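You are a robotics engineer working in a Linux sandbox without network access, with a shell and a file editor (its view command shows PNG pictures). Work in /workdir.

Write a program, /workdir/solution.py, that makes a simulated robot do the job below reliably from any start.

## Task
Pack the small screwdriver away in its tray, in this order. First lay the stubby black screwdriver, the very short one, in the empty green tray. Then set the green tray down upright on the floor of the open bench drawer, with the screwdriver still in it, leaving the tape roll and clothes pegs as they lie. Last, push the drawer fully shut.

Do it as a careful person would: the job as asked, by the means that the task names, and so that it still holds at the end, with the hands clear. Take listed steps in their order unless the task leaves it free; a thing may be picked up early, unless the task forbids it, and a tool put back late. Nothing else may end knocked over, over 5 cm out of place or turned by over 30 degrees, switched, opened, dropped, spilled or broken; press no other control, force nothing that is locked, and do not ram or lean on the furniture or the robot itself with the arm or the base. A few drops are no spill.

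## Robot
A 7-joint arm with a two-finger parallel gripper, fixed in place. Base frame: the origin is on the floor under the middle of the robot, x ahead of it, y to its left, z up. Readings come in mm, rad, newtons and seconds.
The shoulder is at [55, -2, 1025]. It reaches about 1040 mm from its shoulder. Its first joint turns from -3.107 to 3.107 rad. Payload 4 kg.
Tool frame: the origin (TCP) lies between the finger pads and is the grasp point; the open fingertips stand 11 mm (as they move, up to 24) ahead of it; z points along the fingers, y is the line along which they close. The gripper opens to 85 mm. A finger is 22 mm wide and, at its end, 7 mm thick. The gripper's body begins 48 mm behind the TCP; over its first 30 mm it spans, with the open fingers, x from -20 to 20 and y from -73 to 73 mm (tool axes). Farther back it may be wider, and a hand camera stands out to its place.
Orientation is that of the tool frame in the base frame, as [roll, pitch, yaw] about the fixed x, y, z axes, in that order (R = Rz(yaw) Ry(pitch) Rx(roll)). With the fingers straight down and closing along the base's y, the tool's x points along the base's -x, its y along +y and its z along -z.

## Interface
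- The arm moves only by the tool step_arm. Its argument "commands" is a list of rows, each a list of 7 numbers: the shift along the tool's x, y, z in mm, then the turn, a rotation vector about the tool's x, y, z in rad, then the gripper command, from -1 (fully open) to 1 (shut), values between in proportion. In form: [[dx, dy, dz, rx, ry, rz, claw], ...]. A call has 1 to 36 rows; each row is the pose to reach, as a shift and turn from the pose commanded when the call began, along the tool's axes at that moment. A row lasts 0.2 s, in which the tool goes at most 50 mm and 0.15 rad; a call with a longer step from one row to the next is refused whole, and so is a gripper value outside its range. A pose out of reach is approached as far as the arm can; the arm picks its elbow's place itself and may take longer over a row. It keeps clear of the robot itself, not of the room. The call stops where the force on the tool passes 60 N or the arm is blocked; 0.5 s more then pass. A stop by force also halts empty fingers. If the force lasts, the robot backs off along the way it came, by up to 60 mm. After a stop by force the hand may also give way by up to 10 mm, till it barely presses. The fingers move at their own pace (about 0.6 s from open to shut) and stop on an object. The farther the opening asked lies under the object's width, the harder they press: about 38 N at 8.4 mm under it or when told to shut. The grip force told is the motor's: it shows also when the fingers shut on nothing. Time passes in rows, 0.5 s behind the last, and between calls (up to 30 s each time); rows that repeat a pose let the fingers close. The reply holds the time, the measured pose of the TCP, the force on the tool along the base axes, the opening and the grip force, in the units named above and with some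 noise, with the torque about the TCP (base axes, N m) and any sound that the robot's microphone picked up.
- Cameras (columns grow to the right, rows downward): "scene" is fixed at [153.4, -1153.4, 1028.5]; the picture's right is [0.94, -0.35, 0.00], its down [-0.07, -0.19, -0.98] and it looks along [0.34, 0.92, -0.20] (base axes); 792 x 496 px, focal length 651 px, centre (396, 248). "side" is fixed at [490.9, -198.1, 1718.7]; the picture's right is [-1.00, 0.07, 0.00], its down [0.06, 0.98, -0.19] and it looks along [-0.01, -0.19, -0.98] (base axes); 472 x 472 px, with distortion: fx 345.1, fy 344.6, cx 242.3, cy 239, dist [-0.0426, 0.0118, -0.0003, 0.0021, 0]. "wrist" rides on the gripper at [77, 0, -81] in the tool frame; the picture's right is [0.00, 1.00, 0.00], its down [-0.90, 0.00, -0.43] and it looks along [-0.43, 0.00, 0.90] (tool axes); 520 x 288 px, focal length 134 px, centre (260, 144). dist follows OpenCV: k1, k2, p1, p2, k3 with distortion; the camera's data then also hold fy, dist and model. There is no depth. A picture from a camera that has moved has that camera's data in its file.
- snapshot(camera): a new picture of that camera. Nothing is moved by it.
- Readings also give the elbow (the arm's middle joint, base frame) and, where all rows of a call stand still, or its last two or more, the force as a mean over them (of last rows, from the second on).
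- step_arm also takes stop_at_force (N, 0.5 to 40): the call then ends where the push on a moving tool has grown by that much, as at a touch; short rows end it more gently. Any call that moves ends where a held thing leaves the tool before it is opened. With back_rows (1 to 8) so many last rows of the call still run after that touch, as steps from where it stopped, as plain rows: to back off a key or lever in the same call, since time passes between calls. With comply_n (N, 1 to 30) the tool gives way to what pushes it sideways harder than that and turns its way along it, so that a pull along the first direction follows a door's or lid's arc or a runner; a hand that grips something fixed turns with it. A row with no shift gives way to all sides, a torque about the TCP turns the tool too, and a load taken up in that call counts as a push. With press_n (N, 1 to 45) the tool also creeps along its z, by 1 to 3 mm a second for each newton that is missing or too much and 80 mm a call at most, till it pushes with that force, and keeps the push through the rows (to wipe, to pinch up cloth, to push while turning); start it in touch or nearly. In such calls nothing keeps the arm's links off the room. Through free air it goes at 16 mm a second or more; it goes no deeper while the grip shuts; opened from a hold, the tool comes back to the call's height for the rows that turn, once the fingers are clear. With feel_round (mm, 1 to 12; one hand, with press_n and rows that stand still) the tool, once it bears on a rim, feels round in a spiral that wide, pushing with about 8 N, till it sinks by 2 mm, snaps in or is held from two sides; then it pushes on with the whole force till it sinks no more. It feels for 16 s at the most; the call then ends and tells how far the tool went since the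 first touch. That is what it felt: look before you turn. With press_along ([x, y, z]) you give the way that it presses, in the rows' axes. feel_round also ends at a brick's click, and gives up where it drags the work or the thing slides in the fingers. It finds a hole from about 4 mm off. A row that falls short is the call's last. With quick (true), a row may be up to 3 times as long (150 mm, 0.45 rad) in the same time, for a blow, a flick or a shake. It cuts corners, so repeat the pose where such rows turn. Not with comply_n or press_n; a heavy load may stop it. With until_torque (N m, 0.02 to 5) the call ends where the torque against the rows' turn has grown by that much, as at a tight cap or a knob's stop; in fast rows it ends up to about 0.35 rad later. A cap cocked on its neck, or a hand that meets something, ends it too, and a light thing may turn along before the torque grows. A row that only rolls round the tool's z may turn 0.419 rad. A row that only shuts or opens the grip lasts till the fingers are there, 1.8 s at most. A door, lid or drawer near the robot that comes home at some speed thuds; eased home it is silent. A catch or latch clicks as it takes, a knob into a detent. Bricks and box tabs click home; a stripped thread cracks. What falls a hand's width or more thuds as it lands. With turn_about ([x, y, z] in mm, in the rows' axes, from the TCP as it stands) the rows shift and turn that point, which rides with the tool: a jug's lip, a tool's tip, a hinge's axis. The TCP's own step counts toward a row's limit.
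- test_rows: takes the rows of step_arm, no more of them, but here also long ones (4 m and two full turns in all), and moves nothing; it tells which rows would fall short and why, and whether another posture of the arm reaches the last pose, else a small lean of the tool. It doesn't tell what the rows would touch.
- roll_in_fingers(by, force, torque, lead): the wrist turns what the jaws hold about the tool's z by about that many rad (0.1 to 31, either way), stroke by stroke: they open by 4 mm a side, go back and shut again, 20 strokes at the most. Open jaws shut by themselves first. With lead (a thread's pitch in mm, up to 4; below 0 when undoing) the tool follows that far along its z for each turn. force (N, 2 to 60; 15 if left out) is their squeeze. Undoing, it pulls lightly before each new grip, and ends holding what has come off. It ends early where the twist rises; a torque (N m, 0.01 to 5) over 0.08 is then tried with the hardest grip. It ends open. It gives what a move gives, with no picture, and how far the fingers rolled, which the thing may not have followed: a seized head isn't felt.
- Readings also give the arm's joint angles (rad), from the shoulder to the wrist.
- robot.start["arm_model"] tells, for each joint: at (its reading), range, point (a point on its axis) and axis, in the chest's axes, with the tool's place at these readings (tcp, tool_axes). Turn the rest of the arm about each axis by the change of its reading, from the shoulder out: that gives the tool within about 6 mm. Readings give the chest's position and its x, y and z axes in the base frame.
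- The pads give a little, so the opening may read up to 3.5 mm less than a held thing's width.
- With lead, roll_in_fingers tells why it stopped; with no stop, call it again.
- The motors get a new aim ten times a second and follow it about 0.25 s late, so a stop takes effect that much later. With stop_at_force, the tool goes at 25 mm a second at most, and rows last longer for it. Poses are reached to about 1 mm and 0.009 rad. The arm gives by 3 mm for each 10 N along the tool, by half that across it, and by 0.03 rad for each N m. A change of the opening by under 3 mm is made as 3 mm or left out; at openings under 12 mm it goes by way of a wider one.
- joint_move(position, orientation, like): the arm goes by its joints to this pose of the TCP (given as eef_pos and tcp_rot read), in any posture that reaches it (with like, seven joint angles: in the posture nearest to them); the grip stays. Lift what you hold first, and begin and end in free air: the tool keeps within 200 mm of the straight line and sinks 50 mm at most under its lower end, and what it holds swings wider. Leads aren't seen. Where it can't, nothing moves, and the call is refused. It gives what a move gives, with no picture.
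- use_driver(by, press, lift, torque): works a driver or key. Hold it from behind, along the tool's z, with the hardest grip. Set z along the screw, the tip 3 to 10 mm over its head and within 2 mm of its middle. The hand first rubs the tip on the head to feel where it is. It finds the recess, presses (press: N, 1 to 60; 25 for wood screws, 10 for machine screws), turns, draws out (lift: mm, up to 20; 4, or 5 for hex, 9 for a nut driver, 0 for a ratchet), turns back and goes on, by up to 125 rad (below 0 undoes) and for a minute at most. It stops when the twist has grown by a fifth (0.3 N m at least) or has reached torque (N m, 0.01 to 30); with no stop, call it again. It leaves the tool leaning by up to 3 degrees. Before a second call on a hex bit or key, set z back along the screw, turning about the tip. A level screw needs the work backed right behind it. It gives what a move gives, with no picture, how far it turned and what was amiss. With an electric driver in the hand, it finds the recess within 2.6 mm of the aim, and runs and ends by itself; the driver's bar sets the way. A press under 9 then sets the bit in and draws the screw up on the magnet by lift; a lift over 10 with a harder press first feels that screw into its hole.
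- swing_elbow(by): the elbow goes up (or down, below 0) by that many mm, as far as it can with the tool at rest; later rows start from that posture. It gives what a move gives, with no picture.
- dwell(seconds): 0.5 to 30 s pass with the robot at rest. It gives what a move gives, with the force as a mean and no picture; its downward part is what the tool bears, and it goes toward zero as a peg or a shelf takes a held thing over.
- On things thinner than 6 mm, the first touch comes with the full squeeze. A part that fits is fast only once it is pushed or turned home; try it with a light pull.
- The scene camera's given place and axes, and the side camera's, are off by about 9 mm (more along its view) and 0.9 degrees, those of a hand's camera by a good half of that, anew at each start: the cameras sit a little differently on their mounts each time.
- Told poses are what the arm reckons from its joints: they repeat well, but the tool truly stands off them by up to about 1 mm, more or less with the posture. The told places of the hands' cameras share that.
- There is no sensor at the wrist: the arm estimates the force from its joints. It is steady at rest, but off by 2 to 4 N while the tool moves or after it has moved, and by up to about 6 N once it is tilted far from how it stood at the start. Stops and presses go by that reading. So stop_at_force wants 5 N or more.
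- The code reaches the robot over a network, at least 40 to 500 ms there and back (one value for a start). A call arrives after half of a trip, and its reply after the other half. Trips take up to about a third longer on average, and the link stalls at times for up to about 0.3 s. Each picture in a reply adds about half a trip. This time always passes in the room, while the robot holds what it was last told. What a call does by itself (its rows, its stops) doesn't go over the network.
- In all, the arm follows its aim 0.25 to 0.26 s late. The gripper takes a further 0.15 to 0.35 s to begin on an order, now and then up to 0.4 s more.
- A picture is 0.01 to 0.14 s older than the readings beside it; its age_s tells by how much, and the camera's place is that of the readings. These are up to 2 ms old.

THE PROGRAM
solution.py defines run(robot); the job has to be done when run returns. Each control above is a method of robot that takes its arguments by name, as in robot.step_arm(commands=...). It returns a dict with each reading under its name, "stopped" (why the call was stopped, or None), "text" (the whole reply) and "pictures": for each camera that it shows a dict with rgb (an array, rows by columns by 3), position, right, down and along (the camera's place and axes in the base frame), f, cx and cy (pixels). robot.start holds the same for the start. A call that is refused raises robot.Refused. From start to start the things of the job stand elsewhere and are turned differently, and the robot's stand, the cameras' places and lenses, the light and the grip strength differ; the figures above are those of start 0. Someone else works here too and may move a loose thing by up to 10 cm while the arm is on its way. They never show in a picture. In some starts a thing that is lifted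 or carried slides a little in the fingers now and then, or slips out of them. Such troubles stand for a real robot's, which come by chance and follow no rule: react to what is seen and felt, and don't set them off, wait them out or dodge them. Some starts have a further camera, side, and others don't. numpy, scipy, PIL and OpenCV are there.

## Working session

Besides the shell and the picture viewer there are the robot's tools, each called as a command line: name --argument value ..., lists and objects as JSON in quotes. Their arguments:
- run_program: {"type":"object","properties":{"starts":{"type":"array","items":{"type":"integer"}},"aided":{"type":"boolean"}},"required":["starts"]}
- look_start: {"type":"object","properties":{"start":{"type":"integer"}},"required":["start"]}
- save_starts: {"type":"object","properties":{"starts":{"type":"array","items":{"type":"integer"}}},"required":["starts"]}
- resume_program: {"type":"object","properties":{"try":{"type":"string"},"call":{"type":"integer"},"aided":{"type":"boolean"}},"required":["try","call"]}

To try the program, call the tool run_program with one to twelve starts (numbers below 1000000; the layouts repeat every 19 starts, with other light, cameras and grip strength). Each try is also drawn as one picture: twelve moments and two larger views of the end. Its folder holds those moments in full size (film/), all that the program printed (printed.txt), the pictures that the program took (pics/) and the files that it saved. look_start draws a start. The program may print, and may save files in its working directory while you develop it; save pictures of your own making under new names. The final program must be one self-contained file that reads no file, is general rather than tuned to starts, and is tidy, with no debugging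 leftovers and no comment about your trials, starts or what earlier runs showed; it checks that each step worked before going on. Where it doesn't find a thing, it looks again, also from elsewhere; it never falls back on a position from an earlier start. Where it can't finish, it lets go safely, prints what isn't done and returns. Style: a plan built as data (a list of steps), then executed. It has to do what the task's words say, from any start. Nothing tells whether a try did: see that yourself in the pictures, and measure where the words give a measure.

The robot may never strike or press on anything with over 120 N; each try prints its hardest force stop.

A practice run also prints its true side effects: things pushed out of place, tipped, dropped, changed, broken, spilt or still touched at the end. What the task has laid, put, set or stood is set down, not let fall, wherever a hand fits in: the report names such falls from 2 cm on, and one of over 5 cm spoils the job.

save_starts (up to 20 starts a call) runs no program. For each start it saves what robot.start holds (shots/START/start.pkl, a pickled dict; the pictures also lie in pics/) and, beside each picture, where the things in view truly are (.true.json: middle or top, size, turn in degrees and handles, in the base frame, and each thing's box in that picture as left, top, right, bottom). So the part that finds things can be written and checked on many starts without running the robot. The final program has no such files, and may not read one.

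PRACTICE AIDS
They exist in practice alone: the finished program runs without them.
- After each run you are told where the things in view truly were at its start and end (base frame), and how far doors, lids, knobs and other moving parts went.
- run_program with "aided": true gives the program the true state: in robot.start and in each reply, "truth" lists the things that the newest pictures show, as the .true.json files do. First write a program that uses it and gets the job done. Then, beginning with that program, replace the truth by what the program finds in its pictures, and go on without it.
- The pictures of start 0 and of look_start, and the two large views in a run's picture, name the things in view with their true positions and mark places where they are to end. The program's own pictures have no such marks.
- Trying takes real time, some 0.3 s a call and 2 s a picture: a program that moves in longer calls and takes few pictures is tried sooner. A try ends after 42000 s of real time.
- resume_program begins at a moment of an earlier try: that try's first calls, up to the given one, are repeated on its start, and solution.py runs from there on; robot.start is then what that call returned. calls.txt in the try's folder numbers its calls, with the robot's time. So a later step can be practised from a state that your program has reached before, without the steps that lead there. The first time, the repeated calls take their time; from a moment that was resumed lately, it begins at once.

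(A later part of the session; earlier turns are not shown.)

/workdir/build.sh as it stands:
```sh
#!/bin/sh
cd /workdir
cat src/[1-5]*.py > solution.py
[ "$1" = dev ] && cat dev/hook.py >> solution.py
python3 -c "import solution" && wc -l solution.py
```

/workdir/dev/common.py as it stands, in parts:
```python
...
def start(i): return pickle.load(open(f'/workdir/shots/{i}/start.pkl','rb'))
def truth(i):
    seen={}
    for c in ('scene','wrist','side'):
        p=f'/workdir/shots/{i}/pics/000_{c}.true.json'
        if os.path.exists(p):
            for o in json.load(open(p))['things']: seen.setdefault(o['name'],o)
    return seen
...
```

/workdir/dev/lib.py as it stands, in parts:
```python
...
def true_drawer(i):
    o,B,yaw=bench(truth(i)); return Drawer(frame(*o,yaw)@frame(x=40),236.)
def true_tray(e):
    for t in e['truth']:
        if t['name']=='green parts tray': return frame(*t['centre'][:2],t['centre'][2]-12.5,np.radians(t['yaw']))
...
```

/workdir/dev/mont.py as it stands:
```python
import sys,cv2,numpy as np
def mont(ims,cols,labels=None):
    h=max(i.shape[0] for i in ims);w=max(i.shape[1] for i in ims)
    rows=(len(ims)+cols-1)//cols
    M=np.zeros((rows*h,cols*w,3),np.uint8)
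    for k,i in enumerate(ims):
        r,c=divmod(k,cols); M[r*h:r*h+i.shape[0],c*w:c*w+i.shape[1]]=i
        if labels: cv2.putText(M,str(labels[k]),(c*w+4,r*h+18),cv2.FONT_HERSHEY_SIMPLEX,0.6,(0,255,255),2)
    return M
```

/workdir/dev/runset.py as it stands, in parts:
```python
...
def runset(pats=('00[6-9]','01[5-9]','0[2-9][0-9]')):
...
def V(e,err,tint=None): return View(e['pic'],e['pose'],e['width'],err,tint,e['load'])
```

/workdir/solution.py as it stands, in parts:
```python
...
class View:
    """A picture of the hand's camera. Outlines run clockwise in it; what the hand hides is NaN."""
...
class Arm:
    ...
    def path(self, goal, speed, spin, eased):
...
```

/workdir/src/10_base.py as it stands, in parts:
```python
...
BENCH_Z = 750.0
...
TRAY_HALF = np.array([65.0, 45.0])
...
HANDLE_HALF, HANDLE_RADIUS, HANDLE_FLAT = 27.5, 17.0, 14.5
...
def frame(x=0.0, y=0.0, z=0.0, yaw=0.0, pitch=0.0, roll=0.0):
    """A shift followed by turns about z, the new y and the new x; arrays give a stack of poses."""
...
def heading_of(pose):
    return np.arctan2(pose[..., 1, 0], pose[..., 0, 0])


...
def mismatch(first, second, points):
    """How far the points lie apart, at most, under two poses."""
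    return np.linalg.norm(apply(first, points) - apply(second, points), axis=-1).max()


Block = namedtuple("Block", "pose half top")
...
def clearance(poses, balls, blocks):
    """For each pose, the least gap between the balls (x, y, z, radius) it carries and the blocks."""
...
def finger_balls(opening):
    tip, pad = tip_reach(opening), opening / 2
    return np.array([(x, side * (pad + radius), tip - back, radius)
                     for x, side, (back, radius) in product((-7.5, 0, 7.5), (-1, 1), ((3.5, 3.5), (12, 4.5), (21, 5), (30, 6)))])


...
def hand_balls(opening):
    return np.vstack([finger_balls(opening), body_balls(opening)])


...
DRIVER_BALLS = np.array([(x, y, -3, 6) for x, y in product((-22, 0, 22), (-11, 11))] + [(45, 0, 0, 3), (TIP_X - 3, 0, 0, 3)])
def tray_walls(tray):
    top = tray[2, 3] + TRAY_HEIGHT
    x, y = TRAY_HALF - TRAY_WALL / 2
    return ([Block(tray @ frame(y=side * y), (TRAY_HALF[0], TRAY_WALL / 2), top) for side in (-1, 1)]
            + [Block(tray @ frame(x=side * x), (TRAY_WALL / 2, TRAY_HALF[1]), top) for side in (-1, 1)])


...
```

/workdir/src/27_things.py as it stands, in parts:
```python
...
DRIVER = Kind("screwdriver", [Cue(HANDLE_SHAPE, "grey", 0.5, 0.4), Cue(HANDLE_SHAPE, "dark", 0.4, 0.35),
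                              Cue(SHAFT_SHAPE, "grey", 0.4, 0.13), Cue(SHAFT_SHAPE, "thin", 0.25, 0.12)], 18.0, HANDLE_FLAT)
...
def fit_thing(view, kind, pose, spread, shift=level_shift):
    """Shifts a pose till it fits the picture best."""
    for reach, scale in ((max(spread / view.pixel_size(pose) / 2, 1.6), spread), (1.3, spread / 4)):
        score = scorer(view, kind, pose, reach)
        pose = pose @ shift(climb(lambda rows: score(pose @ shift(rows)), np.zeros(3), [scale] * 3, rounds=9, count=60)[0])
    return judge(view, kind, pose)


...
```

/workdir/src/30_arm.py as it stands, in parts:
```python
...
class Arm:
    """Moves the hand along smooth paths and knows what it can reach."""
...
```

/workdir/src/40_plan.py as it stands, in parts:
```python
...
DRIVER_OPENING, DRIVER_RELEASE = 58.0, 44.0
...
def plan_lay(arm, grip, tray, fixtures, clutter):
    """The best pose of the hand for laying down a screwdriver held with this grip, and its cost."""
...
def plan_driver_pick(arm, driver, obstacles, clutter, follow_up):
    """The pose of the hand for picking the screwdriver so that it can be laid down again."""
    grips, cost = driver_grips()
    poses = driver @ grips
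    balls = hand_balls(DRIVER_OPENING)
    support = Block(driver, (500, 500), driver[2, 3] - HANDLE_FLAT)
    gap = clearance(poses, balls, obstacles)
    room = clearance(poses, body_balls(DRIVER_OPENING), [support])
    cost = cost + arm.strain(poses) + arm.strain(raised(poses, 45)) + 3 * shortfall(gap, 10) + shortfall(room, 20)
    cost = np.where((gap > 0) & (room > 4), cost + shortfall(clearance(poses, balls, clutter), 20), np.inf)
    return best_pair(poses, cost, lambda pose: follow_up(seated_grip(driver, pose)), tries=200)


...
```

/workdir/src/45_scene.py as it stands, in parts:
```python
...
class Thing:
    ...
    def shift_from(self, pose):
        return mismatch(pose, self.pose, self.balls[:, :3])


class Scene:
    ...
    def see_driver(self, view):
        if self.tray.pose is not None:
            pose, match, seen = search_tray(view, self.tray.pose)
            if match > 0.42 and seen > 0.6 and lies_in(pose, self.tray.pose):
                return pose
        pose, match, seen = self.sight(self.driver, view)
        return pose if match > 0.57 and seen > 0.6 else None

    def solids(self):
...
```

run_program --starts '[37,1117,1115,28,1014,1011,24]'

```text
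start 37: the program ran to its end; ended at 126 s after 53 calls; force stops 0; side effects: none; picture: runs/021_start37/film.png
truly, at the start (base frame, mm): stubby screwdriver middle [461.0, 674.0, 765.0], turned -45.0 degrees; the green parts tray top [698.0, 423.0, 753.0], turned 128.0 degrees; green parts tray middle [698.0, 423.0, 762.0], turned 128.0 degrees; the right bench drawer top [503.0, 402.0, 600.0], turned -45.0 degrees; right bench drawer middle [499.0, 398.0, 623.0], slid to 250.0 (shut 0.0, open 330.0); jaw of the blue spare peg middle [440.0, 366.0, 615.0], turned to -0.0 degrees (shut 0.0, open 22.0); jaw of the red spare peg middle [482.0, 395.0, 615.0], turned to -0.0 degrees (shut 0.0, open 22.0); clothes peg middle [436.0, 370.0, 601.0], turned -45.0 degrees; clothes peg middle [479.0, 398.0, 601.0], turned -35.0 degrees; jaw of the yellow spare peg middle [525.0, 424.0, 615.0], turned to -0.0 degrees (shut 0.0, open 22.0)
truly, at the end (base frame, mm): stubby screwdriver middle [719.0, 463.0, 619.0], turned -136.0 degrees; green parts tray middle [721.0, 463.0, 612.0], turned 135.0 degrees; right bench drawer middle [676.0, 575.0, 623.0], slid to -0.0 (shut 0.0, open 330.0); jaw of the blue spare peg middle [616.0, 543.0, 615.0], turned to -0.0 degrees (shut 0.0, open 22.0); clothes peg middle [613.0, 546.0, 601.0], turned -45.0 degrees; jaw of the red spare peg middle [659.0, 572.0, 615.0], turned to -0.0 degrees (shut 0.0, open 22.0); clothes peg middle [655.0, 574.0, 601.0], turned -35.0 degrees; jaw of the yellow spare peg middle [702.0, 600.0, 615.0], turned to -0.0 degrees (shut 0.0, open 22.0); masking tape middle [544.0, 686.0, 612.0], turned -45.0 degrees
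truly, parts that move: right bench drawer slides from 0 (shut) to 330 (open) mm: 250 at the start, -0 to 250 on the way, -0 at the end; jaw of the blue spare peg turns from 0 (shut) to 22 (open) degrees: -0 at the start, -0 to -0 on the way, -0 at the end; jaw of the red spare peg turns from 0 (shut) to 22 (open) degrees: -0 at the start, -0 to -0 on the way, -0 at the end; jaw of the yellow spare peg turns from 0 (shut) to 22 (open) degrees: -0 at the start, -0 to -0 on the way, -0 at the end
Done: the screwdriver is in the tray, the tray is in the drawer and the drawer is shut.

start 1117: the program ran to its end; ended at 145 s after 62 calls; force stops 0; side effects: none; picture: runs/021_start1117/film.png
truly, at the start (base frame, mm): stubby screwdriver middle [603.0, 391.0, 765.0], turned -45.0 degrees; the green parts tray top [677.0, 286.0, 753.0], turned 32.0 degrees; green parts tray middle [677.0, 286.0, 762.0], turned 32.0 degrees; the right bench drawer top [644.0, 119.0, 600.0], turned -45.0 degrees; right bench drawer middle [640.0, 115.0, 623.0], slid to 250.0 (shut 0.0, open 330.0)
truly, at the end (base frame, mm): stubby screwdriver middle [888.0, 157.0, 619.0], turned -46.0 degrees; green parts tray middle [884.0, 157.0, 612.0], turned 44.0 degrees; right bench drawer middle [817.0, 292.0, 623.0], slid to -0.0 (shut 0.0, open 330.0); jaw of the blue spare peg middle [758.0, 260.0, 615.0], turned to -0.0 degrees (shut 0.0, open 22.0); clothes peg middle [755.0, 263.0, 601.0], turned -45.0 degrees; jaw of the red spare peg middle [801.0, 289.0, 615.0], turned to -0.0 degrees (shut 0.0, open 22.0); clothes peg middle [797.0, 291.0, 601.0], turned -35.0 degrees; jaw of the yellow spare peg middle [843.0, 317.0, 615.0], turned to -0.0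 degrees (shut 0.0, open 22.0); clothes peg middle [839.0, 319.0, 601.0], turned -25.0 degrees; masking tape middle [686.0, 403.0, 612.0], turned -45.0 degrees
truly, parts that move: right bench drawer slides from 0 (shut) to 330 (open) mm: 250 at the start, -0 to 250 on the way, -0 at the end; jaw of the blue spare peg turns from 0 (shut) to 22 (open) degrees: -0 at the start, -0 to -0 on the way, -0 at the end; jaw of the red spare peg turns from 0 (shut) to 22 (open) degrees: -0 at the start, -0 to -0 on the way, -0 at the end; jaw of the yellow spare peg turns from 0 (shut) to 22 (open) degrees: -0 at the start, -0 to -0 on the way, -0 at the end
Could not pick up the tray: a move ended early (stopped in row 3: the held thing left the tool; the commanded pose is now the measured one).
Done: the screwdriver is in the tray, the tray is in the drawer and the drawer is shut.

start 1115: the program ran to its end; ended at 145 s after 51 calls; force stops 0; side effects: none; picture: runs/021_start1115/film.png
truly, at the start (base frame, mm): stubby screwdriver middle [150.0, 653.0, 765.0], turned 0.0 degrees; the green parts tray top [282.0, 623.0, 753.0], turned 47.0 degrees; green parts tray middle [282.0, 623.0, 762.0], turned 47.0 degrees; the right bench drawer top [371.0, 490.0, 600.0], turned 0.0 degrees; right bench drawer middle [371.0, 485.0, 623.0], slid to 250.0 (shut 0.0, open 330.0)
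truly, at the end (base frame, mm): stubby screwdriver middle [493.0, 692.0, 619.0], turned 0.0 degrees; green parts tray middle [494.0, 691.0, 612.0], turned 90.0 degrees; right bench drawer middle [371.0, 735.0, 623.0], slid to -0.0 (shut 0.0, open 330.0); jaw of the blue spare peg middle [352.0, 670.0, 615.0], turned to -0.0 degrees (shut 0.0, open 22.0); clothes peg middle [347.0, 670.0, 601.0], turned 0.0 degrees; jaw of the red spare peg middle [362.0, 720.0, 615.0], turned to -0.0 degrees (shut 0.0, open 22.0); clothes peg middle [358.0, 720.0, 601.0], turned 10.0 degrees; jaw of the yellow spare peg middle [372.0, 771.0, 615.0], turned to -0.0 degrees (shut 0.0, open 22.0); clothes peg middle [368.0, 769.0, 601.0], turned 20.0 degrees; masking tape middle [200.0, 720.0, 612.0], turned 0.0 degrees
truly, parts that move: right bench drawer slides from 0 (shut) to 330 (open) mm: 250 at the start, -0 to 250 on the way, -0 at the end; jaw of the blue spare peg turns from 0 (shut) to 22 (open) degrees: -0 at the start, -0 to -0 on the way, -0 at the end; jaw of the red spare peg turns from 0 (shut) to 22 (open) degrees: -0 at the start, -0 to -0 on the way, -0 at the end; jaw of the yellow spare peg turns from 0 (shut) to 22 (open) degrees: -0 at the start, -0 to -0 on the way, -0 at the end
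Done: the screwdriver is in the tray, the tray is in the drawer and the drawer is shut.

start 28: the program ran to its end; ended at 141 s after 51 calls; force stops 0; side effects: none; picture: runs/021_start28/film.png
truly, at the start (base frame, mm): stubby screwdriver middle [150.0, 653.0, 765.0], turned 0.0 degrees; the green parts tray top [166.0, 820.0, 753.0], turned 129.0 degrees; green parts tray middle [166.0, 820.0, 762.0], turned 129.0 degrees; the right bench drawer top [371.0, 490.0, 600.0], turned 0.0 degrees; right bench drawer middle [371.0, 485.0, 623.0], slid to 250.0 (shut 0.0, open 330.0); jaw of the blue spare peg middle [352.0, 420.0, 615.0], turned to -0.0 degrees (shut 0.0, open 22.0); jaw of the red spare peg middle [362.0, 470.0, 615.0], turned to -0.0 degrees (shut 0.0, open 22.0); clothes peg middle [358.0, 470.0, 601.0], turned 10.0 degrees; jaw of the yellow spare peg middle [372.0, 521.0, 615.0], turned to -0.0 degrees (shut 0.0, open 22.0); clothes peg middle [368.0, 519.0, 601.0], turned 20.0 degrees; masking tape middle [200.0, 470.0, 612.0], turned 0.0 degrees
truly, at the end (base frame, mm): stubby screwdriver middle [502.0, 689.0, 619.0], turned -60.0 degrees; green parts tray middle [502.0, 690.0, 612.0], turned 30.0 degrees; right bench drawer middle [371.0, 735.0, 623.0], slid to -0.0 (shut 0.0, open 330.0); jaw of the blue spare peg middle [352.0, 670.0, 615.0], turned to -0.0 degrees (shut 0.0, open 22.0); jaw of the red spare peg middle [362.0, 720.0, 615.0], turned to -0.0 degrees (shut 0.0, open 22.0); jaw of the yellow spare peg middle [372.0, 771.0, 615.0], turned to -0.0 degrees (shut 0.0, open 22.0); masking tape middle [200.0, 720.0, 612.0], turned 0.0 degrees
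truly, parts that move: right bench drawer slides from 0 (shut) to 330 (open) mm: 250 at the start, -0 to 250 on the way, -0 at the end; jaw of the blue spare peg turns from 0 (shut) to 22 (open) degrees: -0 at the start, -0 to -0 on the way, -0 at the end; jaw of the red spare peg turns from 0 (shut) to 22 (open) degrees: -0 at the start, -0 to -0 on the way, -0 at the end; jaw of the yellow spare peg turns from 0 (shut) to 22 (open) degrees: -0 at the start, -0 to -0 on the way, -0 at the end; left front armrest thread slides from 0 (shut) to 0 (open) mm: -0 at the start, -0 to -0 on the way, -0 at the end; driver bit turns from 0 (shut) to 360 (open) degrees: 0 at the start, 0 to 0 on the way, 0 at the end
Done: the screwdriver is in the tray, the tray is in the drawer and the drawer is shut.

start 1014: the program ran to its end; ended at 150 s after 51 calls; force stops 0; side effects: none; picture: runs/021_start1014/film.png
truly, at the start (base frame, mm): stubby screwdriver middle [150.0, 653.0, 765.0], turned 0.0 degrees; the green parts tray top [335.0, 748.0, 753.0], turned -137.0 degrees; green parts tray middle [335.0, 748.0, 762.0], turned -137.0 degrees; the right bench drawer top [371.0, 490.0, 600.0], turned 0.0 degrees; right bench drawer middle [371.0, 485.0, 623.0], slid to 250.0 (shut 0.0, open 330.0)
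truly, at the end (base frame, mm): stubby screwdriver middle [498.0, 691.0, 619.0], turned -119.0 degrees; green parts tray middle [497.0, 690.0, 612.0], turned 151.0 degrees; right bench drawer middle [371.0, 735.0, 623.0], slid to -0.0 (shut 0.0, open 330.0); jaw of the blue spare peg middle [352.0, 670.0, 615.0], turned to -0.0 degrees (shut 0.0, open 22.0); jaw of the red spare peg middle [362.0, 720.0, 615.0], turned to -0.0 degrees (shut 0.0, open 22.0); jaw of the yellow spare peg middle [372.0, 771.0, 615.0], turned to -0.0 degrees (shut 0.0, open 22.0); masking tape middle [200.0, 720.0, 612.0], turned 0.0 degrees
truly, parts that move: right bench drawer slides from 0 (shut) to 330 (open) mm: 250 at the start, -0 to 250 on the way, -0 at the end; jaw of the blue spare peg turns from 0 (shut) to 22 (open) degrees: -0 at the start, -0 to -0 on the way, -0 at the end; jaw of the red spare peg turns from 0 (shut) to 22 (open) degrees: -0 at the start, -0 to -0 on the way, -0 at the end; jaw of the yellow spare peg turns from 0 (shut) to 22 (open) degrees: -0 at the start, -0 to -0 on the way, -0 at the end; left bench drawer slides from 0 (shut) to 330 (open) mm: 0 at the start, 0 to 0 on the way, 0 at the end; left front armrest thread slides from 0 (shut) to 0 (open) mm: -0 at the start, -0 to -0 on the way, -0 at the end
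Done: the screwdriver is in the tray, the tray is in the drawer and the drawer is shut.

start 1011: the program ran to its end; ended at 459 s after 177 calls; force stops 0; side effects: none; picture: runs/021_start1011/film.png
truly, at the start (base frame, mm): stubby screwdriver middle [603.0, 391.0, 765.0], turned -45.0 degrees; the green parts tray top [697.0, 327.0, 753.0], turned 26.0 degrees; green parts tray middle [697.0, 327.0, 762.0], turned 26.0 degrees; the right bench drawer top [644.0, 119.0, 600.0], turned -45.0 degrees; right bench drawer middle [640.0, 115.0, 623.0], slid to 250.0 (shut 0.0, open 330.0); masking tape middle [509.0, 226.0, 612.0], turned -45.0 degrees; jaw of the blue spare peg middle [581.0, 83.0, 615.0], turned to -0.0 degrees (shut 0.0, open 22.0); jaw of the red spare peg middle [624.0, 112.0, 615.0], turned to -0.0 degrees (shut 0.0, open 22.0); clothes peg middle [578.0, 87.0, 601.0], turned -45.0 degrees; jaw of the yellow spare peg middle [666.0, 141.0, 615.0], turned to -0.0 degrees (shut 0.0, open 22.0); clothes peg middle [620.0, 115.0, 601.0], turned -35.0 degrees; clothes peg middle [662.0, 142.0, 601.0], turned -25.0 degrees
truly, at the end (base frame, mm): stubby screwdriver middle [874.0, 172.0, 619.0], turned -45.0 degrees; green parts tray middle [874.0, 167.0, 612.0], turned 44.0 degrees; right bench drawer middle [817.0, 292.0, 623.0], slid to -0.0 (shut 0.0, open 330.0); jaw of the blue spare peg middle [758.0, 260.0, 615.0], turned to -0.0 degrees (shut 0.0, open 22.0); clothes peg middle [755.0, 263.0, 601.0], turned -45.0 degrees; jaw of the red spare peg middle [801.0, 289.0, 615.0], turned to -0.0 degrees (shut 0.0, open 22.0); clothes peg middle [797.0, 291.0, 601.0], turned -35.0 degrees; jaw of the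 yellow spare peg middle [843.0, 317.0, 615.0], turned to -0.0 degrees (shut 0.0, open 22.0); clothes peg middle [839.0, 319.0, 601.0], turned -25.0 degrees; masking tape middle [686.0, 403.0, 612.0], turned -45.0 degrees
truly, parts that move: right bench drawer slides from 0 (shut) to 330 (open) mm: 250 at the start, -0 to 250 on the way, -0 at the end; jaw of the blue spare peg turns from 0 (shut) to 22 (open) degrees: -0 at the start, -0 to -0 on the way, -0 at the end; jaw of the red spare peg turns from 0 (shut) to 22 (open) degrees: -0 at the start, -0 to -0 on the way, -0 at the end; jaw of the yellow spare peg turns from 0 (shut) to 22 (open) degrees: -0 at the start, -0 to -0 on the way, -0 at the end
Could not lay the screwdriver in the tray: a move ended early (stopped in row 5: the held thing left the tool; the commanded pose is now the measured one).
Could not pick up the screwdriver: the screwdriver is never where it was seen.
Could not pick up the screwdriver: the screwdriver is never where it was seen.
Could not pick up the screwdriver: the screwdriver is never where it was seen.
Could not pick up the screwdriver: the screwdriver is never where it was seen.
Done: the screwdriver is in the tray, the tray is in the drawer and the drawer is shut.

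start 24: the program ran to its end; ended at 131 s after 51 calls; force stops 0; side effects: none; picture: runs/021_start24/film.png
truly, at the start (base frame, mm): stubby screwdriver middle [603.0, 391.0, 765.0], turned -45.0 degrees; the green parts tray top [874.0, 105.0, 753.0], turned 133.0 degrees; green parts tray middle [874.0, 105.0, 762.0], turned 133.0 degrees; the right bench drawer top [644.0, 120.0, 600.0], turned -45.0 degrees; right bench drawer middle [640.0, 116.0, 623.0], slid to 250.0 (shut 0.0, open 330.0); jaw of the blue spare peg middle [581.0, 84.0, 615.0], turned to -0.0 degrees (shut 0.0, open 22.0); clothes peg middle [578.0, 87.0, 601.0], turned -45.0 degrees; jaw of the red spare peg middle [624.0, 112.0, 615.0], turned to -0.0 degrees (shut 0.0, open 22.0); clothes peg middle [620.0, 115.0, 601.0], turned -35.0 degrees; jaw of the yellow spare peg middle [666.0, 141.0, 615.0], turned to -0.0 degrees (shut 0.0, open 22.0); clothes peg middle [662.0, 143.0, 601.0], turned -25.0 degrees
truly, at the end (base frame, mm): stubby screwdriver middle [886.0, 158.0, 619.0], turned -166.0 degrees; green parts tray middle [884.0, 159.0, 612.0], turned 105.0 degrees; right bench drawer middle [817.0, 293.0, 623.0], slid to -0.0 (shut 0.0, open 330.0); jaw of the blue spare peg middle [758.0, 261.0, 615.0], turned to -0.0 degrees (shut 0.0, open 22.0); jaw of the red spare peg middle [801.0, 289.0, 615.0], turned to -0.0 degrees (shut 0.0, open 22.0); jaw of the yellow spare peg middle [843.0, 318.0, 615.0], turned to -0.0 degrees (shut 0.0, open 22.0); masking tape middle [686.0, 403.0, 612.0], turned -45.0 degrees
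truly, parts that move: right bench drawer slides from 0 (shut) to 330 (open) mm: 250 at the start, -0 to 250 on the way, -0 at the end; jaw of the blue spare peg turns from 0 (shut) to 22 (open) degrees: -0 at the start, -0 to -0 on the way, -0 at the end; jaw of the red spare peg turns from 0 (shut) to 22 (open) degrees: -0 at the start, -0 to -0 on the way, -0 at the end; jaw of the yellow spare peg turns from 0 (shut) to 22 (open) degrees: -0 at the start, -0 to -0 on the way, -0 at the end
Done: the screwdriver is in the tray, the tray is in the drawer and the drawer is shut.
```

```bash
cd /workdir && cut -c1-170 runs/021_start1011/log.txt | grep -v "^     t" | sed -n 1,110p
```

```text
STEP find the open drawer cpu 0.6
   LOOK 0 []
   spot 2 [525.3 -16.4   0.   46. ] 0.88
   LOOK 1 []
   spot 1 [509.9   4.3   0.   48.5] 0.82
   mount [-3.5  3.5 -2.4]
   drawer [512.5 -16.8   0.   44.7] 0.65
STEP survey the bench cpu 1.3
   LOOK 2 []
   edge 235.0 0.68 cam [ 277.7   56.4 1089.1]
   sight green tray [696.1 322.5 750.   26. ] 0.99 1.00
   in tray [ 713.7  360.   767.5 -153. ] 0.17 1.00 True
   sight screwdriver [591.  371.6 764.5  45.3] 0.92 1.00
   obstacles 85 6 
   obstacles 26 7 [([188.0, 442.0], [32.0, 6.0]), ([192.0, 266.0], [40.0, 10.0]), ([166.0, 278.0], [36.0, 12.0]), ([138.0, 250.0], [8.0, 12.0]), ([130.0, 302.0], [20.0, 1
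STEP pick up the screwdriver cpu 3.7
   plan_driver_pick [588.3 368.9 778.5  45.3] 0.23
   LOOK 3 []
   in tray [679.5 285.  767.5  28.9] 0.26 1.00 True
   sight screwdriver [588.4 374.4 764.5  43.7] 0.76 1.00
   LOOK 4 []
   in tray [678.8 286.4 767.5  27. ] 0.22 1.00 True
   sight screwdriver [588.1 374.7 764.5  43.9] 0.75 1.00
STEP lay the screwdriver in the tray cpu 8.5
SETBACK Setback('a move ended early (stopped in row 5: the held thing left the tool; the commanded pose is now the measured one)')
  > regroup
  > let_go
  > find
   LOOK 5 []
   sight green tray [ 696.9  326.1  750.  -153.4] 0.98 0.94
   in tray [ 712.3  363.7  767.5 -155.5] 0.17 1.00 True
   sight screwdriver [655.5 390.8 764.5  58.1] 0.72 1.00
   LOOK 6 []
   obstacles 26 7 [([188.0, 442.0], [32.0, 6.0]), ([192.0, 270.0], [40.0, 10.0]), ([166.0, 280.0], [34.0, 12.0]), ([136.0, 252.0], [14.0, 10.0]), ([130.0, 300.0], [22.0, 
STEP pick up the screwdriver cpu 11.2
   plan_driver_pick [646.1 391.9 785.6  61.9] 6.27
   LOOK 7 []
   in tray [ 719.9  306.2  767.5 -158.9] 0.32 0.44 True
   sight screwdriver [656.  388.7 764.5  59.2] 0.51 1.00
  > find
   LOOK 8 []
   in tray [697.5 293.8 767.5  26.9] 0.24 1.00 True
   sight screwdriver [655.1 391.7 764.5  57.4] 0.67 1.00
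   plan_driver_pick [645.8 392.9 785.6  61.1] 6.16
   LOOK 9 []
   in tray [ 719.4  306.3  767.5 -158.9] 0.36 0.45 True
   sight screwdriver [655.5 389.1 764.5  59. ] 0.54 1.00
  > find
   LOOK 10 []
   in tray [678.6 284.9 767.5  26. ] 0.24 1.00 True
   sight screwdriver [654.9 391.6 764.5  57. ] 0.73 1.00
   plan_driver_pick [645.6 392.9 785.6  60.7] 6.16
   LOOK 11 []
   in tray [ 719.5  305.9  767.5 -159.8] 0.35 0.43 True
   sight screwdriver [655.  388.6 764.5  58.4] 0.54 1.00
  > find
   LOOK 12 []
   in tray [678.8 285.  767.5  25.7] 0.23 1.00 True
   sight screwdriver [655.5 391.7 764.5  57.6] 0.68 1.00
   plan_driver_pick [646.2 392.9 785.6  61.4] 6.17
   LOOK 13 []
   in tray [ 738.8  314.1  767.5 -154.2] 0.27 0.57 True
   sight screwdriver [654.6 389.4 764.5  57.3] 0.57 1.00
  > find
   LOOK 14 []
   in tray [697.3 294.1 767.5  26.8] 0.24 1.00 True
   sight screwdriver [655.1 392.3 764.5  57.2] 0.69 1.00
   plan_driver_pick [645.8 393.5 785.6  61. ] 6.08
   LOOK 15 []
   in tray [ 738.3  314.6  767.5 -154.8] 0.26 0.55 True
   sight screwdriver [655.9 388.6 764.5  58.9] 0.51 1.00
  > find
   LOOK 16 []
   in tray [678.7 284.9 767.5  26. ] 0.24 1.00 True
   sight screwdriver [655.3 391.9 764.5  57.5] 0.69 1.00
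SETBACK Setback('the screwdriver is never where it was seen')
  > regroup
  > let_go
  > find
   LOOK 17 []
   sight green tray [ 695.8  325.8  750.  -154.6] 0.99 1.00
   in tray [678.3 285.9 767.5  25.6] 0.17 1.00 True
   sight screwdriver [655.3 391.  764.5  58. ] 0.77 1.00
   LOOK 18 []
   obstacles 26 7 [([188.0, 442.0], [32.0, 6.0]), ([192.0, 270.0], [40.0, 10.0]), ([166.0, 280.0], [34.0, 12.0]), ([136.0, 252.0], [10.0, 10.0]), ([130.0, 302.0], [20.0, 
STEP pick up the screwdriver cpu 36.1
   plan_driver_pick [646.  392.1 785.6  61.8] 6.28
   LOOK 19 []
   in tray [ 738.6  314.1  767.5 -154.2] 0.27 0.57 True
   sight screwdriver [656.  388.1 764.5  59.5] 0.45 1.00
  > find
   LOOK 20 []
   in tray [696.9 293.7 767.5  26.8] 0.23 1.00 True
   sight screwdriver [655.1 392.1 764.5  57.2] 0.66 1.00
   plan_driver_pick [645.8 393.4 785.6  61. ] 6.15
   LOOK 21 []
   in tray [ 737.   313.3  767.5 -154.9] 0.29 0.57 True
   sight screwdriver [655.5 388.5 764.5  58.8] 0.53 1.00
  > find
   LOOK 22 []
   in tray [697.  293.7 767.5  27. ] 0.25 1.00 True
   sight screwdriver [655.1 391.8 764.5  57.5] 0.69 1.00
   plan_driver_pick [645.8 392.9 785.6  61.3] 6.19
   LOOK 23 []
   in tray [ 737.1  313.9  767.5 -155.1] 0.27 0.57 True
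   sight screwdriver [656.1 387.4 764.5  60.3] 0.46 1.00
  > find
   LOOK 24 []
   in tray [678.4 284.8 767.5  25.9] 0.24 1.00 True
   sight screwdriver [654.8 392.  764.5  57. ] 0.67 1.00
```

View /workdir/runs/021_start1011/film.png

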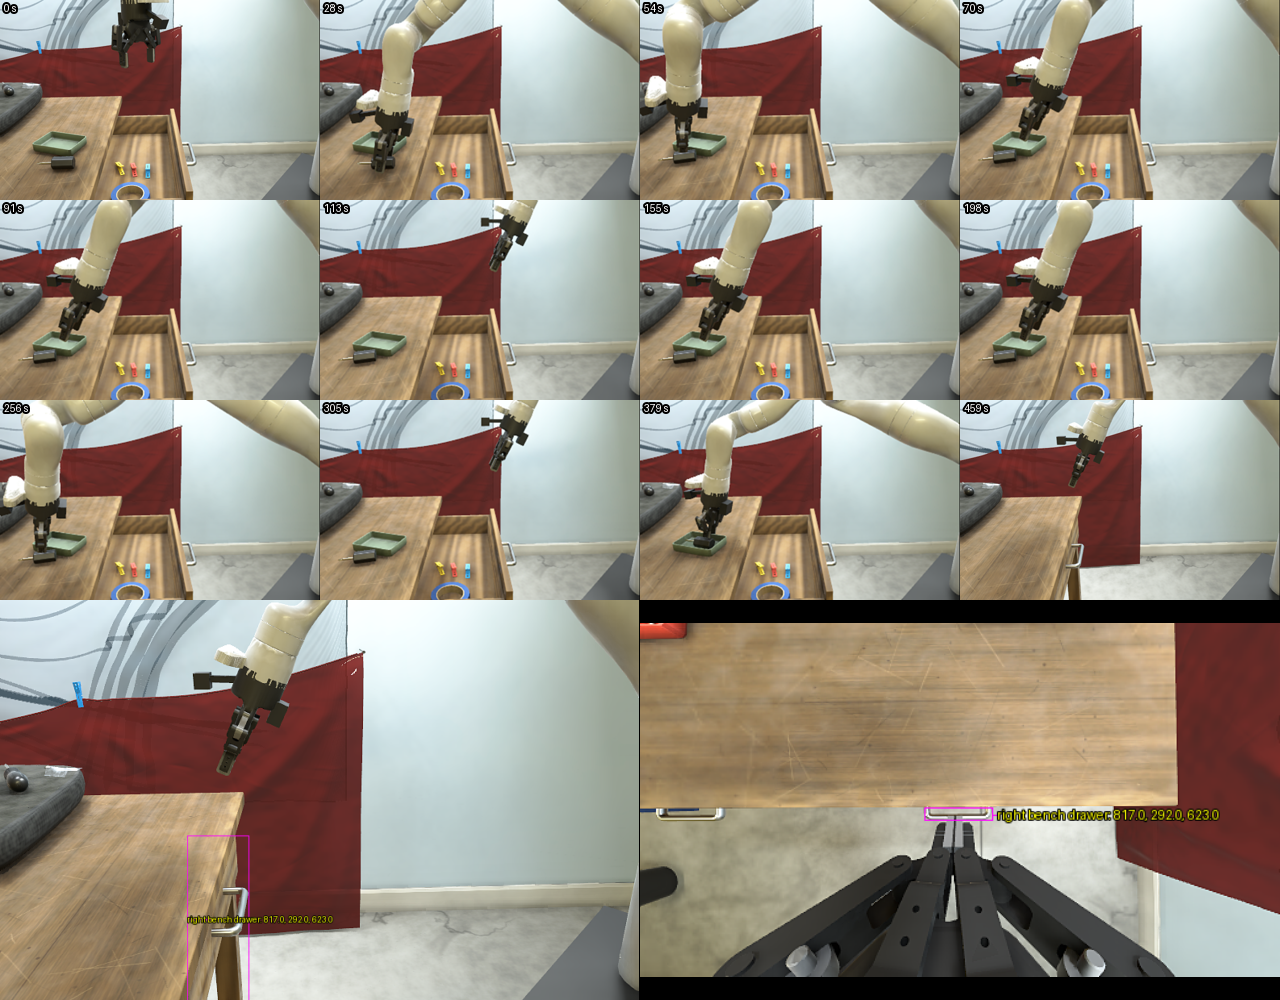

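```bash
cd /workdir && cat dev/runset.py; cat dev/t_false.py; cat > dev/v1011.py <<'E'
import pickle, sys, numpy as np, cv2
sys.path.insert(0,'/workdir')
import solution as S
L=pickle.load(open('/workdir/runs/021_start1011/log.pkl','rb'))
rows=[]
for i in (4,7,19):
    e=L[i]; v=S.View(e['pic'],e['pose'],e['width'],e['err'],e['tint'],e['load'])
    g=lambda a: np.dstack([np.clip(np.nan_to_num(a,nan=.5)*255,0,255).astype(np.uint8)]*3)
    rows.append(np.hstack([e['pic']['rgb'],g(v.grey),g((v.dark+5.5)/3)]))
cv2.imwrite('/workdir/dev/v.png',np.vstack(rows)[...,::-1])
E
python3 dev/v1011.py
```

```text
from lib import *
import re,os
def runset(pats=('00[6-9]','01[5-9]','0[2-9][0-9]')):
    out=[]
    for p in pats:
        for d in sorted(glob.glob(f'/workdir/runs/{p}_start*')):
            if not os.path.exists(d+'/log.pkl'): continue
            L=pickle.load(open(d+'/log.pkl','rb')); T=open(d+'/log.txt').read()
            m=re.search(r'LOOK (\d+)[^\n]*\n\s+edge',T)
            if not m: continue
            k=int(m.group(1)); s=int(d.split('start')[-1])
            g=re.findall(r'spot 1 \[([^\]]*)\]',T)[-1].split()
            out.append(dict(name=d[14:],s=s,L=L,k=k,T=T,guess=frame(float(g[0]),float(g[1]),0,np.radians(float(g[3])))))
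    return out
def V(e,err,tint=None): return View(e['pic'],e['pose'],e['width'],err,tint,e['load'])
from runset import *
from multiprocessing import Pool
RS=runset(('009','015','016','020'))
def one(i):
    r=RS[i]; L,k=r['L'],r['k']; err=L[k]['err']; vb=V(L[k],err); out=[]
    S=Scene(); S.drawer=true_drawer(r['s']%19); tray=None; drv=None
    for blk in re.split(r'LOOK ',r['T'])[1:]:
        j=int(blk.split()[0])
        if j<k: continue
        for name,pp,a,b in re.findall(r'(sight green tray|sight screwdriver|in tray) \[([^\]]*)\] ([\d.]+) ([\d.]+)',blk):
            pp=[float(x) for x in pp.split()]; P=frame(*pp[:3],np.radians(pp[3]))
            if name=='sight green tray' and float(a)>0.75: tray=P
            elif float(a)>0.55: drv=P
        if 'sight green' not in blk and 'in tray' not in blk: continue
        v=V(L[j],err,vb.tint)
        for kind,true in ((TRAY,tray),(DRIVER,drv)):
            for field in (S.top(),S.floor()):
                for f in search(v,kind,blobs(v,kind,field,3)):
                    if lies_on(f.pose,field) and f.seen>(0.35 if kind is TRAY else 0.6):
                        d=np.linalg.norm(v.project(f.pose[None,:3,3])-v.project(true[None,:3,3]))*v.pixel_size(true)
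                        out.append((kind.name,r['name'],j,f.match,f.seen,d,f.pose[:3,3].round().tolist()))
    return out
if __name__=='__main__':
    with Pool(2) as P: R=sum(P.map(one,range(len(RS))),[])
    pickle.dump(R,open('false.pkl','wb'))
    for n,dm in (('green tray',15),('screwdriver',25)):
        F=sorted([x for x in R if x[0]==n and x[5]>dm],key=lambda x:-x[3])
        for x in F[:8]: print(x[:3],np.round(x[3:6],2).tolist(),x[6])
        print('far:')
        for x in [x for x in F if x[5]>90][:6]: print(x[:3],np.round(x[3:6],2).tolist(),x[6])
```

View /workdir/dev/v.png

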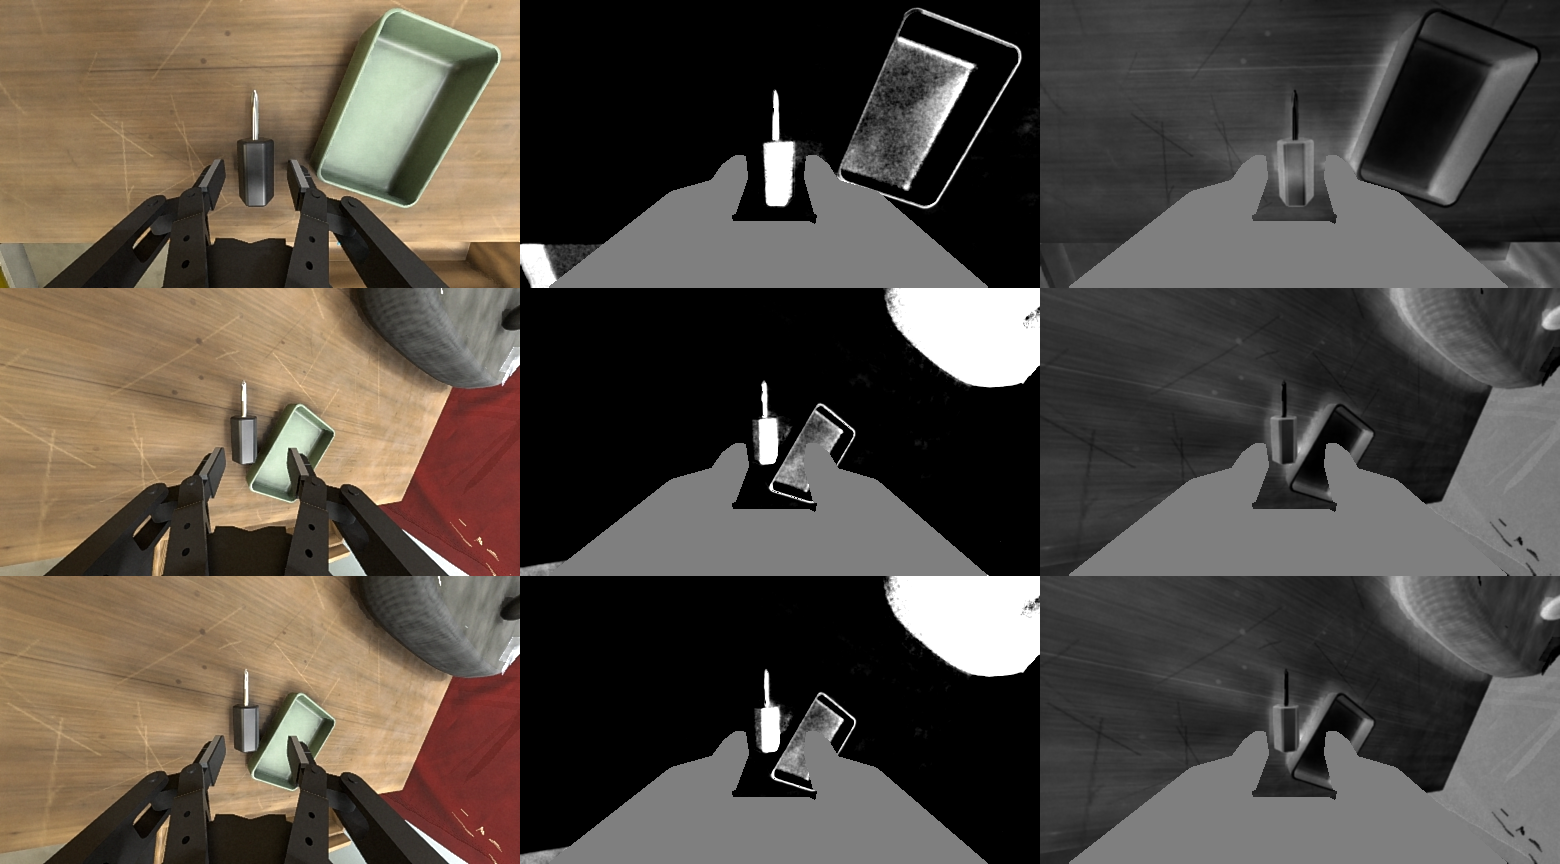

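```bash
cd /workdir/dev && cat lib.py | head -40; cat mkinject.py; cat > t_empty.py <<'E'
from runset import *
from multiprocessing import Pool
RS=runset(('016','020','021'))
def one(i):
    r=RS[i]; L,k=r['L'],r['k']; err=L[k]['err']; vb=V(L[k],err); out=[]; rng=np.random.default_rng(i)
    blk=re.split(r'LOOK ',r['T'])[k+2]; j=int(blk.split()[0])
    m=re.findall(r'sight screwdriver \[([^\]]*)\]',blk)
    if not m: return out
    pp=[float(x) for x in m[0].split()]; P=frame(*pp[:3],np.radians(pp[3]))
    v=V(L[j],err,vb.tint)
    for _ in range(40):
        a=rng.uniform(0,6.3); d=rng.uniform(45,130)
        Q=frame(d*np.cos(a),d*np.sin(a))@P@frame(yaw=rng.uniform(0,6.3))
        f=fit_thing(v,DRIVER,Q,8.0)
        if f.seen>0.6 and mismatch(f.pose,Q,DRIVER_BALLS[:,:3])<10: out.append((f.match,r['name'],round(d)))
    return out
if __name__=='__main__':
    with Pool(2) as P: R=sum(P.map(one,range(len(RS))),[])
    R.sort(reverse=True); print(len(R)); print([(round(a,2),b,c) for a,b,c in R[:10]]); print(np.percentile([x[0] for x in R],[50,90,99]))
E
python3 t_empty.py
```

```text
from common import *
import time
exec(''.join(open(f).read() for f in sorted(glob.glob('/workdir/src/[1-4]*.py'))))
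def hand0(s): return frame(*s['eef_pos'],*s['tcp_rot'][::-1])
def view0(i,err=np.zeros(3)):
    s=start(i); return View(s['pictures']['wrist'],hand0(s),s['width'],err,None)
def view(e,err=np.zeros(3),tint=None): return View(e['pic'],e['pose'],e['width'],err,tint)
@functools.lru_cache(None)
def mount(i): return find_mount_error([view0(i)]+[view(shots(i,t)[0]) for t in ('drawer','bench')])
def big(v,s=3,gamma=0.7): return cv2.resize((255*(v.rgb/255)**gamma).astype(np.uint8),None,fx=s,fy=s,interpolation=cv2.INTER_CUBIC)
def drawon(im,v,pose,outline,s=3,col=(255,0,0)):
    for a,b in (v.project(apply(pose,outline.reshape(-1,3))).reshape(-1,2,2)+0.5)*s-0.5:
        if abs(a).max()<1e4 and abs(b).max()<1e4: cv2.line(im,tuple(np.round(a*16).astype(int).tolist()),tuple(np.round(b*16).astype(int).tolist()),col,1,cv2.LINE_AA,4)
    return im
def true_drawer(i):
    o,B,yaw=bench(truth(i)); return Drawer(frame(*o,yaw)@frame(x=40),236.)
def true_tray(e):
    for t in e['truth']:
        if t['name']=='green parts tray': return frame(*t['centre'][:2],t['centre'][2]-12.5,np.radians(t['yaw']))
def true_driver(e):
    for t in e['truth']:
        if t['name']=='stubby screwdriver':
            d=np.array(t['centre'])-t['handles'][0]; y=np.radians(t['yaw']+90); y+=np.pi*round(wrap(np.arctan2(d[1],d[0])-y)/np.pi); return frame(*t['handles'][0],y)
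@functools.lru_cache(None)
def tint(i): return view(shots(i,'bench')[0]).tint
def cview(i,e): return view(e,mount(i),tint(i))
def perr(a,b):
    l=np.linalg.inv(b)@a; return np.array([*l[:3,3],np.degrees(heading_of(l))])
import sys,pickle,os
modes=eval(sys.argv[1]); os.system('/workdir/build.sh dev')
M={round(pickle.load(open(f'/workdir/shots/{i}/start.pkl','rb'))['eef_pos'][0]):m for i,m in modes.items()}; assert len(M)==len(modes)
open('/workdir/solution.py','a').write(open('/workdir/dev/inject.py').read().replace('_MODES = {}','_MODES = '+repr(M)))
30
[(np.float64(0.08), '020_start1117', 61), (np.float64(0.06), '020_start1013', 49), (np.float64(0.06), '021_start28', 53), (np.float64(0.05), '020_start1117', 75), (np.float64(0.05), '016_start1047', 91), (np.float64(0.04), '020_start1104', 95), (np.float64(0.04), '021_start1014', 102), (np.float64(0.04), '020_start37', 86), (np.float64(0.04), '020_start1102', 83), (np.float64(0.04), '020_start1104', 117)]
[0.  0.1 0.1]
```

```bash
cd /workdir && python3 - <<'E'
p='src/45_scene.py'; s=open(p).read()
s=s.replace('''        return pose if match > 0.57 and seen > 0.6 else None
''','''        unmoved = seen > 0 and self.driver.pose is not None and self.driver.shift_from(pose) < 10
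        return pose if match > (0.35 if unmoved else 0.57) and seen > 0.6 else None
''')
open(p,'w').write(s)
E
cat dev/inject.py; cat dev/common.py | head -40; cat > dev/t_adj.py <<'E'
from lib import *
from multiprocessing import Pool
class R: pass
def one(i):
    r=R(); r.start=start(i); arm=Arm(r); D=true_drawer(i); rng=np.random.default_rng(i)
    tray=true_tray(dict(truth=truth(i))); out=[]
    if tray is None: return out
    while len(out)<14:
        a=rng.uniform(0,6.3); d=rng.uniform(55,130)
        P=frame(tray[0,3]+d*np.cos(a),tray[1,3]+d*np.sin(a),BENCH_Z+HANDLE_FLAT,heading_of(D.pose)+rng.normal()*0.3)
        if (np.linalg.inv(D.pose)@P)[0,3]<D.edge+30: continue
        pts=np.array([(x,y,0,0) for x in np.linspace(-27.5,27.5,7) for y in (-17,17)]+[(x,0,0,3) for x in np.linspace(30,65,6)])
        g=clearance(P,pts,[Block(tray,TRAY_HALF,2000)])
        if not 0<g<15: continue
        goal,c=plan_driver_pick(arm,P,tray_walls(tray),[],lambda grip: plan_lay(arm,grip,tray,[],[])[1])
        out.append((i,float(g),float(c)))
    return out
if __name__=='__main__':
    with Pool(2) as P: X=np.array(sum(P.map(one,range(19)),[]))
    for lo,hi in ((0,3),(3,6),(6,10),(10,15)):
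        m=(X[:,1]>lo)&(X[:,1]<=hi); print(lo,hi,m.sum(),'fail',np.isinf(X[m,2]).mean().round(2),'>6',(X[m,2]>6).mean().round(2))
E
cd dev && time python3 t_adj.py
```

```text
# ======== fault injection (test builds only): wrong beliefs and drops
_MODES = {}   # filled by build
_once = set()
def _first(k):
    if k in _once: return False
    _once.add(k); return True
def _mode(job):
    return _MODES.get(round(job.arm.robot.start['eef_pos'][0]), {})
def _shift(job, thing, d):
    job.scene.put(thing, frame(*(job.scene.drawer.pose[:3, :3] @ (d[0], d[1], 0))) @ thing.pose); _say('INJECT shift', thing.name, d)
def _drop(job):
    o = job.arm.opening; job.arm.grip(job.arm.width + 12); job.arm.grip(o); _say('INJECT drop')
def _before_hover(job, thing, plan):
    key = 'driver' if thing is job.scene.driver else 'lay' if job.hold else 'tray'
    m = _mode(job)
    if key in m and _first(key): _shift(job, thing, m[key])
_wrap(Job, 'hover', before=_before_hover)
def _before_travel(job, goal):
    m = _mode(job)
    if job.hold:
        key = 'drop_driver' if job.hold.thing is job.scene.driver else 'drop_tray'
        if key in m and _first(key):
            job.arm.move(job.arm.between(job.arm.pose, goal, [m[key]])[0], 120, 0.45); _drop(job); job.check_hold()
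_wrap(Job, 'travel', before=_before_travel)
def _before_set(job, goal):
    m = _mode(job); key = 'low_driver' if job.hold.thing is job.scene.driver else 'low_tray'
    if key in m and _first(key): _drop(job)
    if 'abort' in m and _first('abort' + key): raise Setback('injected')
_wrap(Job, 'set_down', before=_before_set)
import pickle,json,numpy as np,cv2,sys,os
sys.path.insert(0,'/workdir/dev'); sys.path.insert(0,'/workdir')
from mont import mont
np.set_printoptions(precision=1,suppress=True,linewidth=170)
def start(i): return pickle.load(open(f'/workdir/shots/{i}/start.pkl','rb'))
def truth(i):
    seen={}
    for c in ('scene','wrist','side'):
        p=f'/workdir/shots/{i}/pics/000_{c}.true.json'
        if os.path.exists(p):
            for o in json.load(open(p))['things']: seen.setdefault(o['name'],o)
    return seen
def bench(t):
    """origin: handle of the open drawer, on the floor; u into the bench, v to the left"""
    d=t['right bench drawer']; yaw=np.radians(t['the right bench drawer']['yaw']+90)
    R=np.array([[np.cos(yaw),-np.sin(yaw),0],[np.sin(yaw),np.cos(yaw),0],[0,0,1]])
    o=np.array(d['handles'][0],float); o[2]=0
    return o,R,yaw
def proj(c,P):
    d=np.asarray(P,float)-c['position']
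    z=d@c['along']; x=d@c['right']/z; y=d@c['down']/z
    if 'dist' in c:
        k1,k2,p1,p2,k3=c['dist']; r=x*x+y*y; g=1+r*(k1+r*(k2+r*k3))
        x,y=x*g+2*p1*x*y+p2*(r+2*x*x), y*g+p1*(r+2*y*y)+2*p2*x*y
    return np.stack([c['cx']+c['f']*x,c['cy']+c.get('fy',c['f'])*y],-1)
def ray(c,px):
    px=np.asarray(px,float)
    x=(px[...,0]-c['cx'])/c['f']; y=(px[...,1]-c['cy'])/c.get('fy',c['f'])
    return x[...,None]*c['right']+y[...,None]*c['down']+c['along']
def onz(c,px,z):
    r=ray(c,px); return c['position']+r*((z-c['position'][2])/r[...,2])[...,None]
import glob,functools
LOGS={int(d.split('start')[-1]):d+'/log.pkl' for d in sorted(glob.glob('/workdir/runs/00[45]_start*'))}
@functools.lru_cache(None)
def log(i): return pickle.load(open(LOGS[i],'rb'))
def shots(i,tag,cam='wrist'): return [e for e in log(i) if e['tag']==tag and e['cam']==cam]
def save(ims,cols,labels=None,name='a'): cv2.imwrite(f'/workdir/dev/{name}.png',mont([np.ascontiguousarray(m[...,::-1]) if m.ndim==3 else np.dstack([m]*3) for m in ims],cols,labels))multiprocessing.pool.RemoteTraceback: 
"""
Traceback (most recent call last):
  File "/workdir/dev/t_adj.py", line 6, in one
    tray=true_tray(dict(truth=truth(i))); out=[]
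  File "/workdir/dev/lib.py", line 19, in true_tray
    if t['name']=='green parts tray': return frame(*t['centre'][:2],t['centre'][2]-12.5,np.radians(t['yaw']))
       ~^^^^^^^^
TypeError: string indices must be integers, not 'str'
"""

The above exception was the direct cause of the following exception:

Traceback (most recent call last):
  File "/workdir/dev/t_adj.py", line 19, in <module>
    with Pool(2) as P: X=np.array(sum(P.map(one,range(19)),[]))
                                      ~~~~~^^^^^^^^^^^^^^^
TypeError: string indices must be integers, not 'str'

real	0m0.339s
user	0m0.467s
sys	0m0.038s
```

```bash
cd /workdir/dev && sed -i 's/dict(truth=truth(i))/dict(truth=truth(i).values())/' t_adj.py && time python3 t_adj.py
```

```text
0 3 56 fail 0.0 >6 0.29
3 6 38 fail 0.0 >6 0.18
6 10 73 fail 0.0 >6 0.22
10 15 99 fail 0.01 >6 0.23
real	0m8.873s
user	0m15.237s
sys	0m1.304s
```

```bash
cd /workdir && python3 - <<'E'
p='src/40_plan.py'; s=open(p).read()
s=s.replace('''    balls = hand_balls(DRIVER_OPENING)
    support = Block(driver''','''    balls = np.vstack([hand_balls(DRIVER_OPENING), finger_balls(DRIVER_RELEASE)])
    support = Block(driver''')
open(p,'w').write(s)
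E
cd dev && time python3 t_adj.py
```

```text
0 3 56 fail 0.0 >6 0.5
3 6 38 fail 0.0 >6 0.32
6 10 73 fail 0.0 >6 0.23
10 15 99 fail 0.02 >6 0.24
real	0m10.014s
user	0m17.094s
sys	0m1.459s
```

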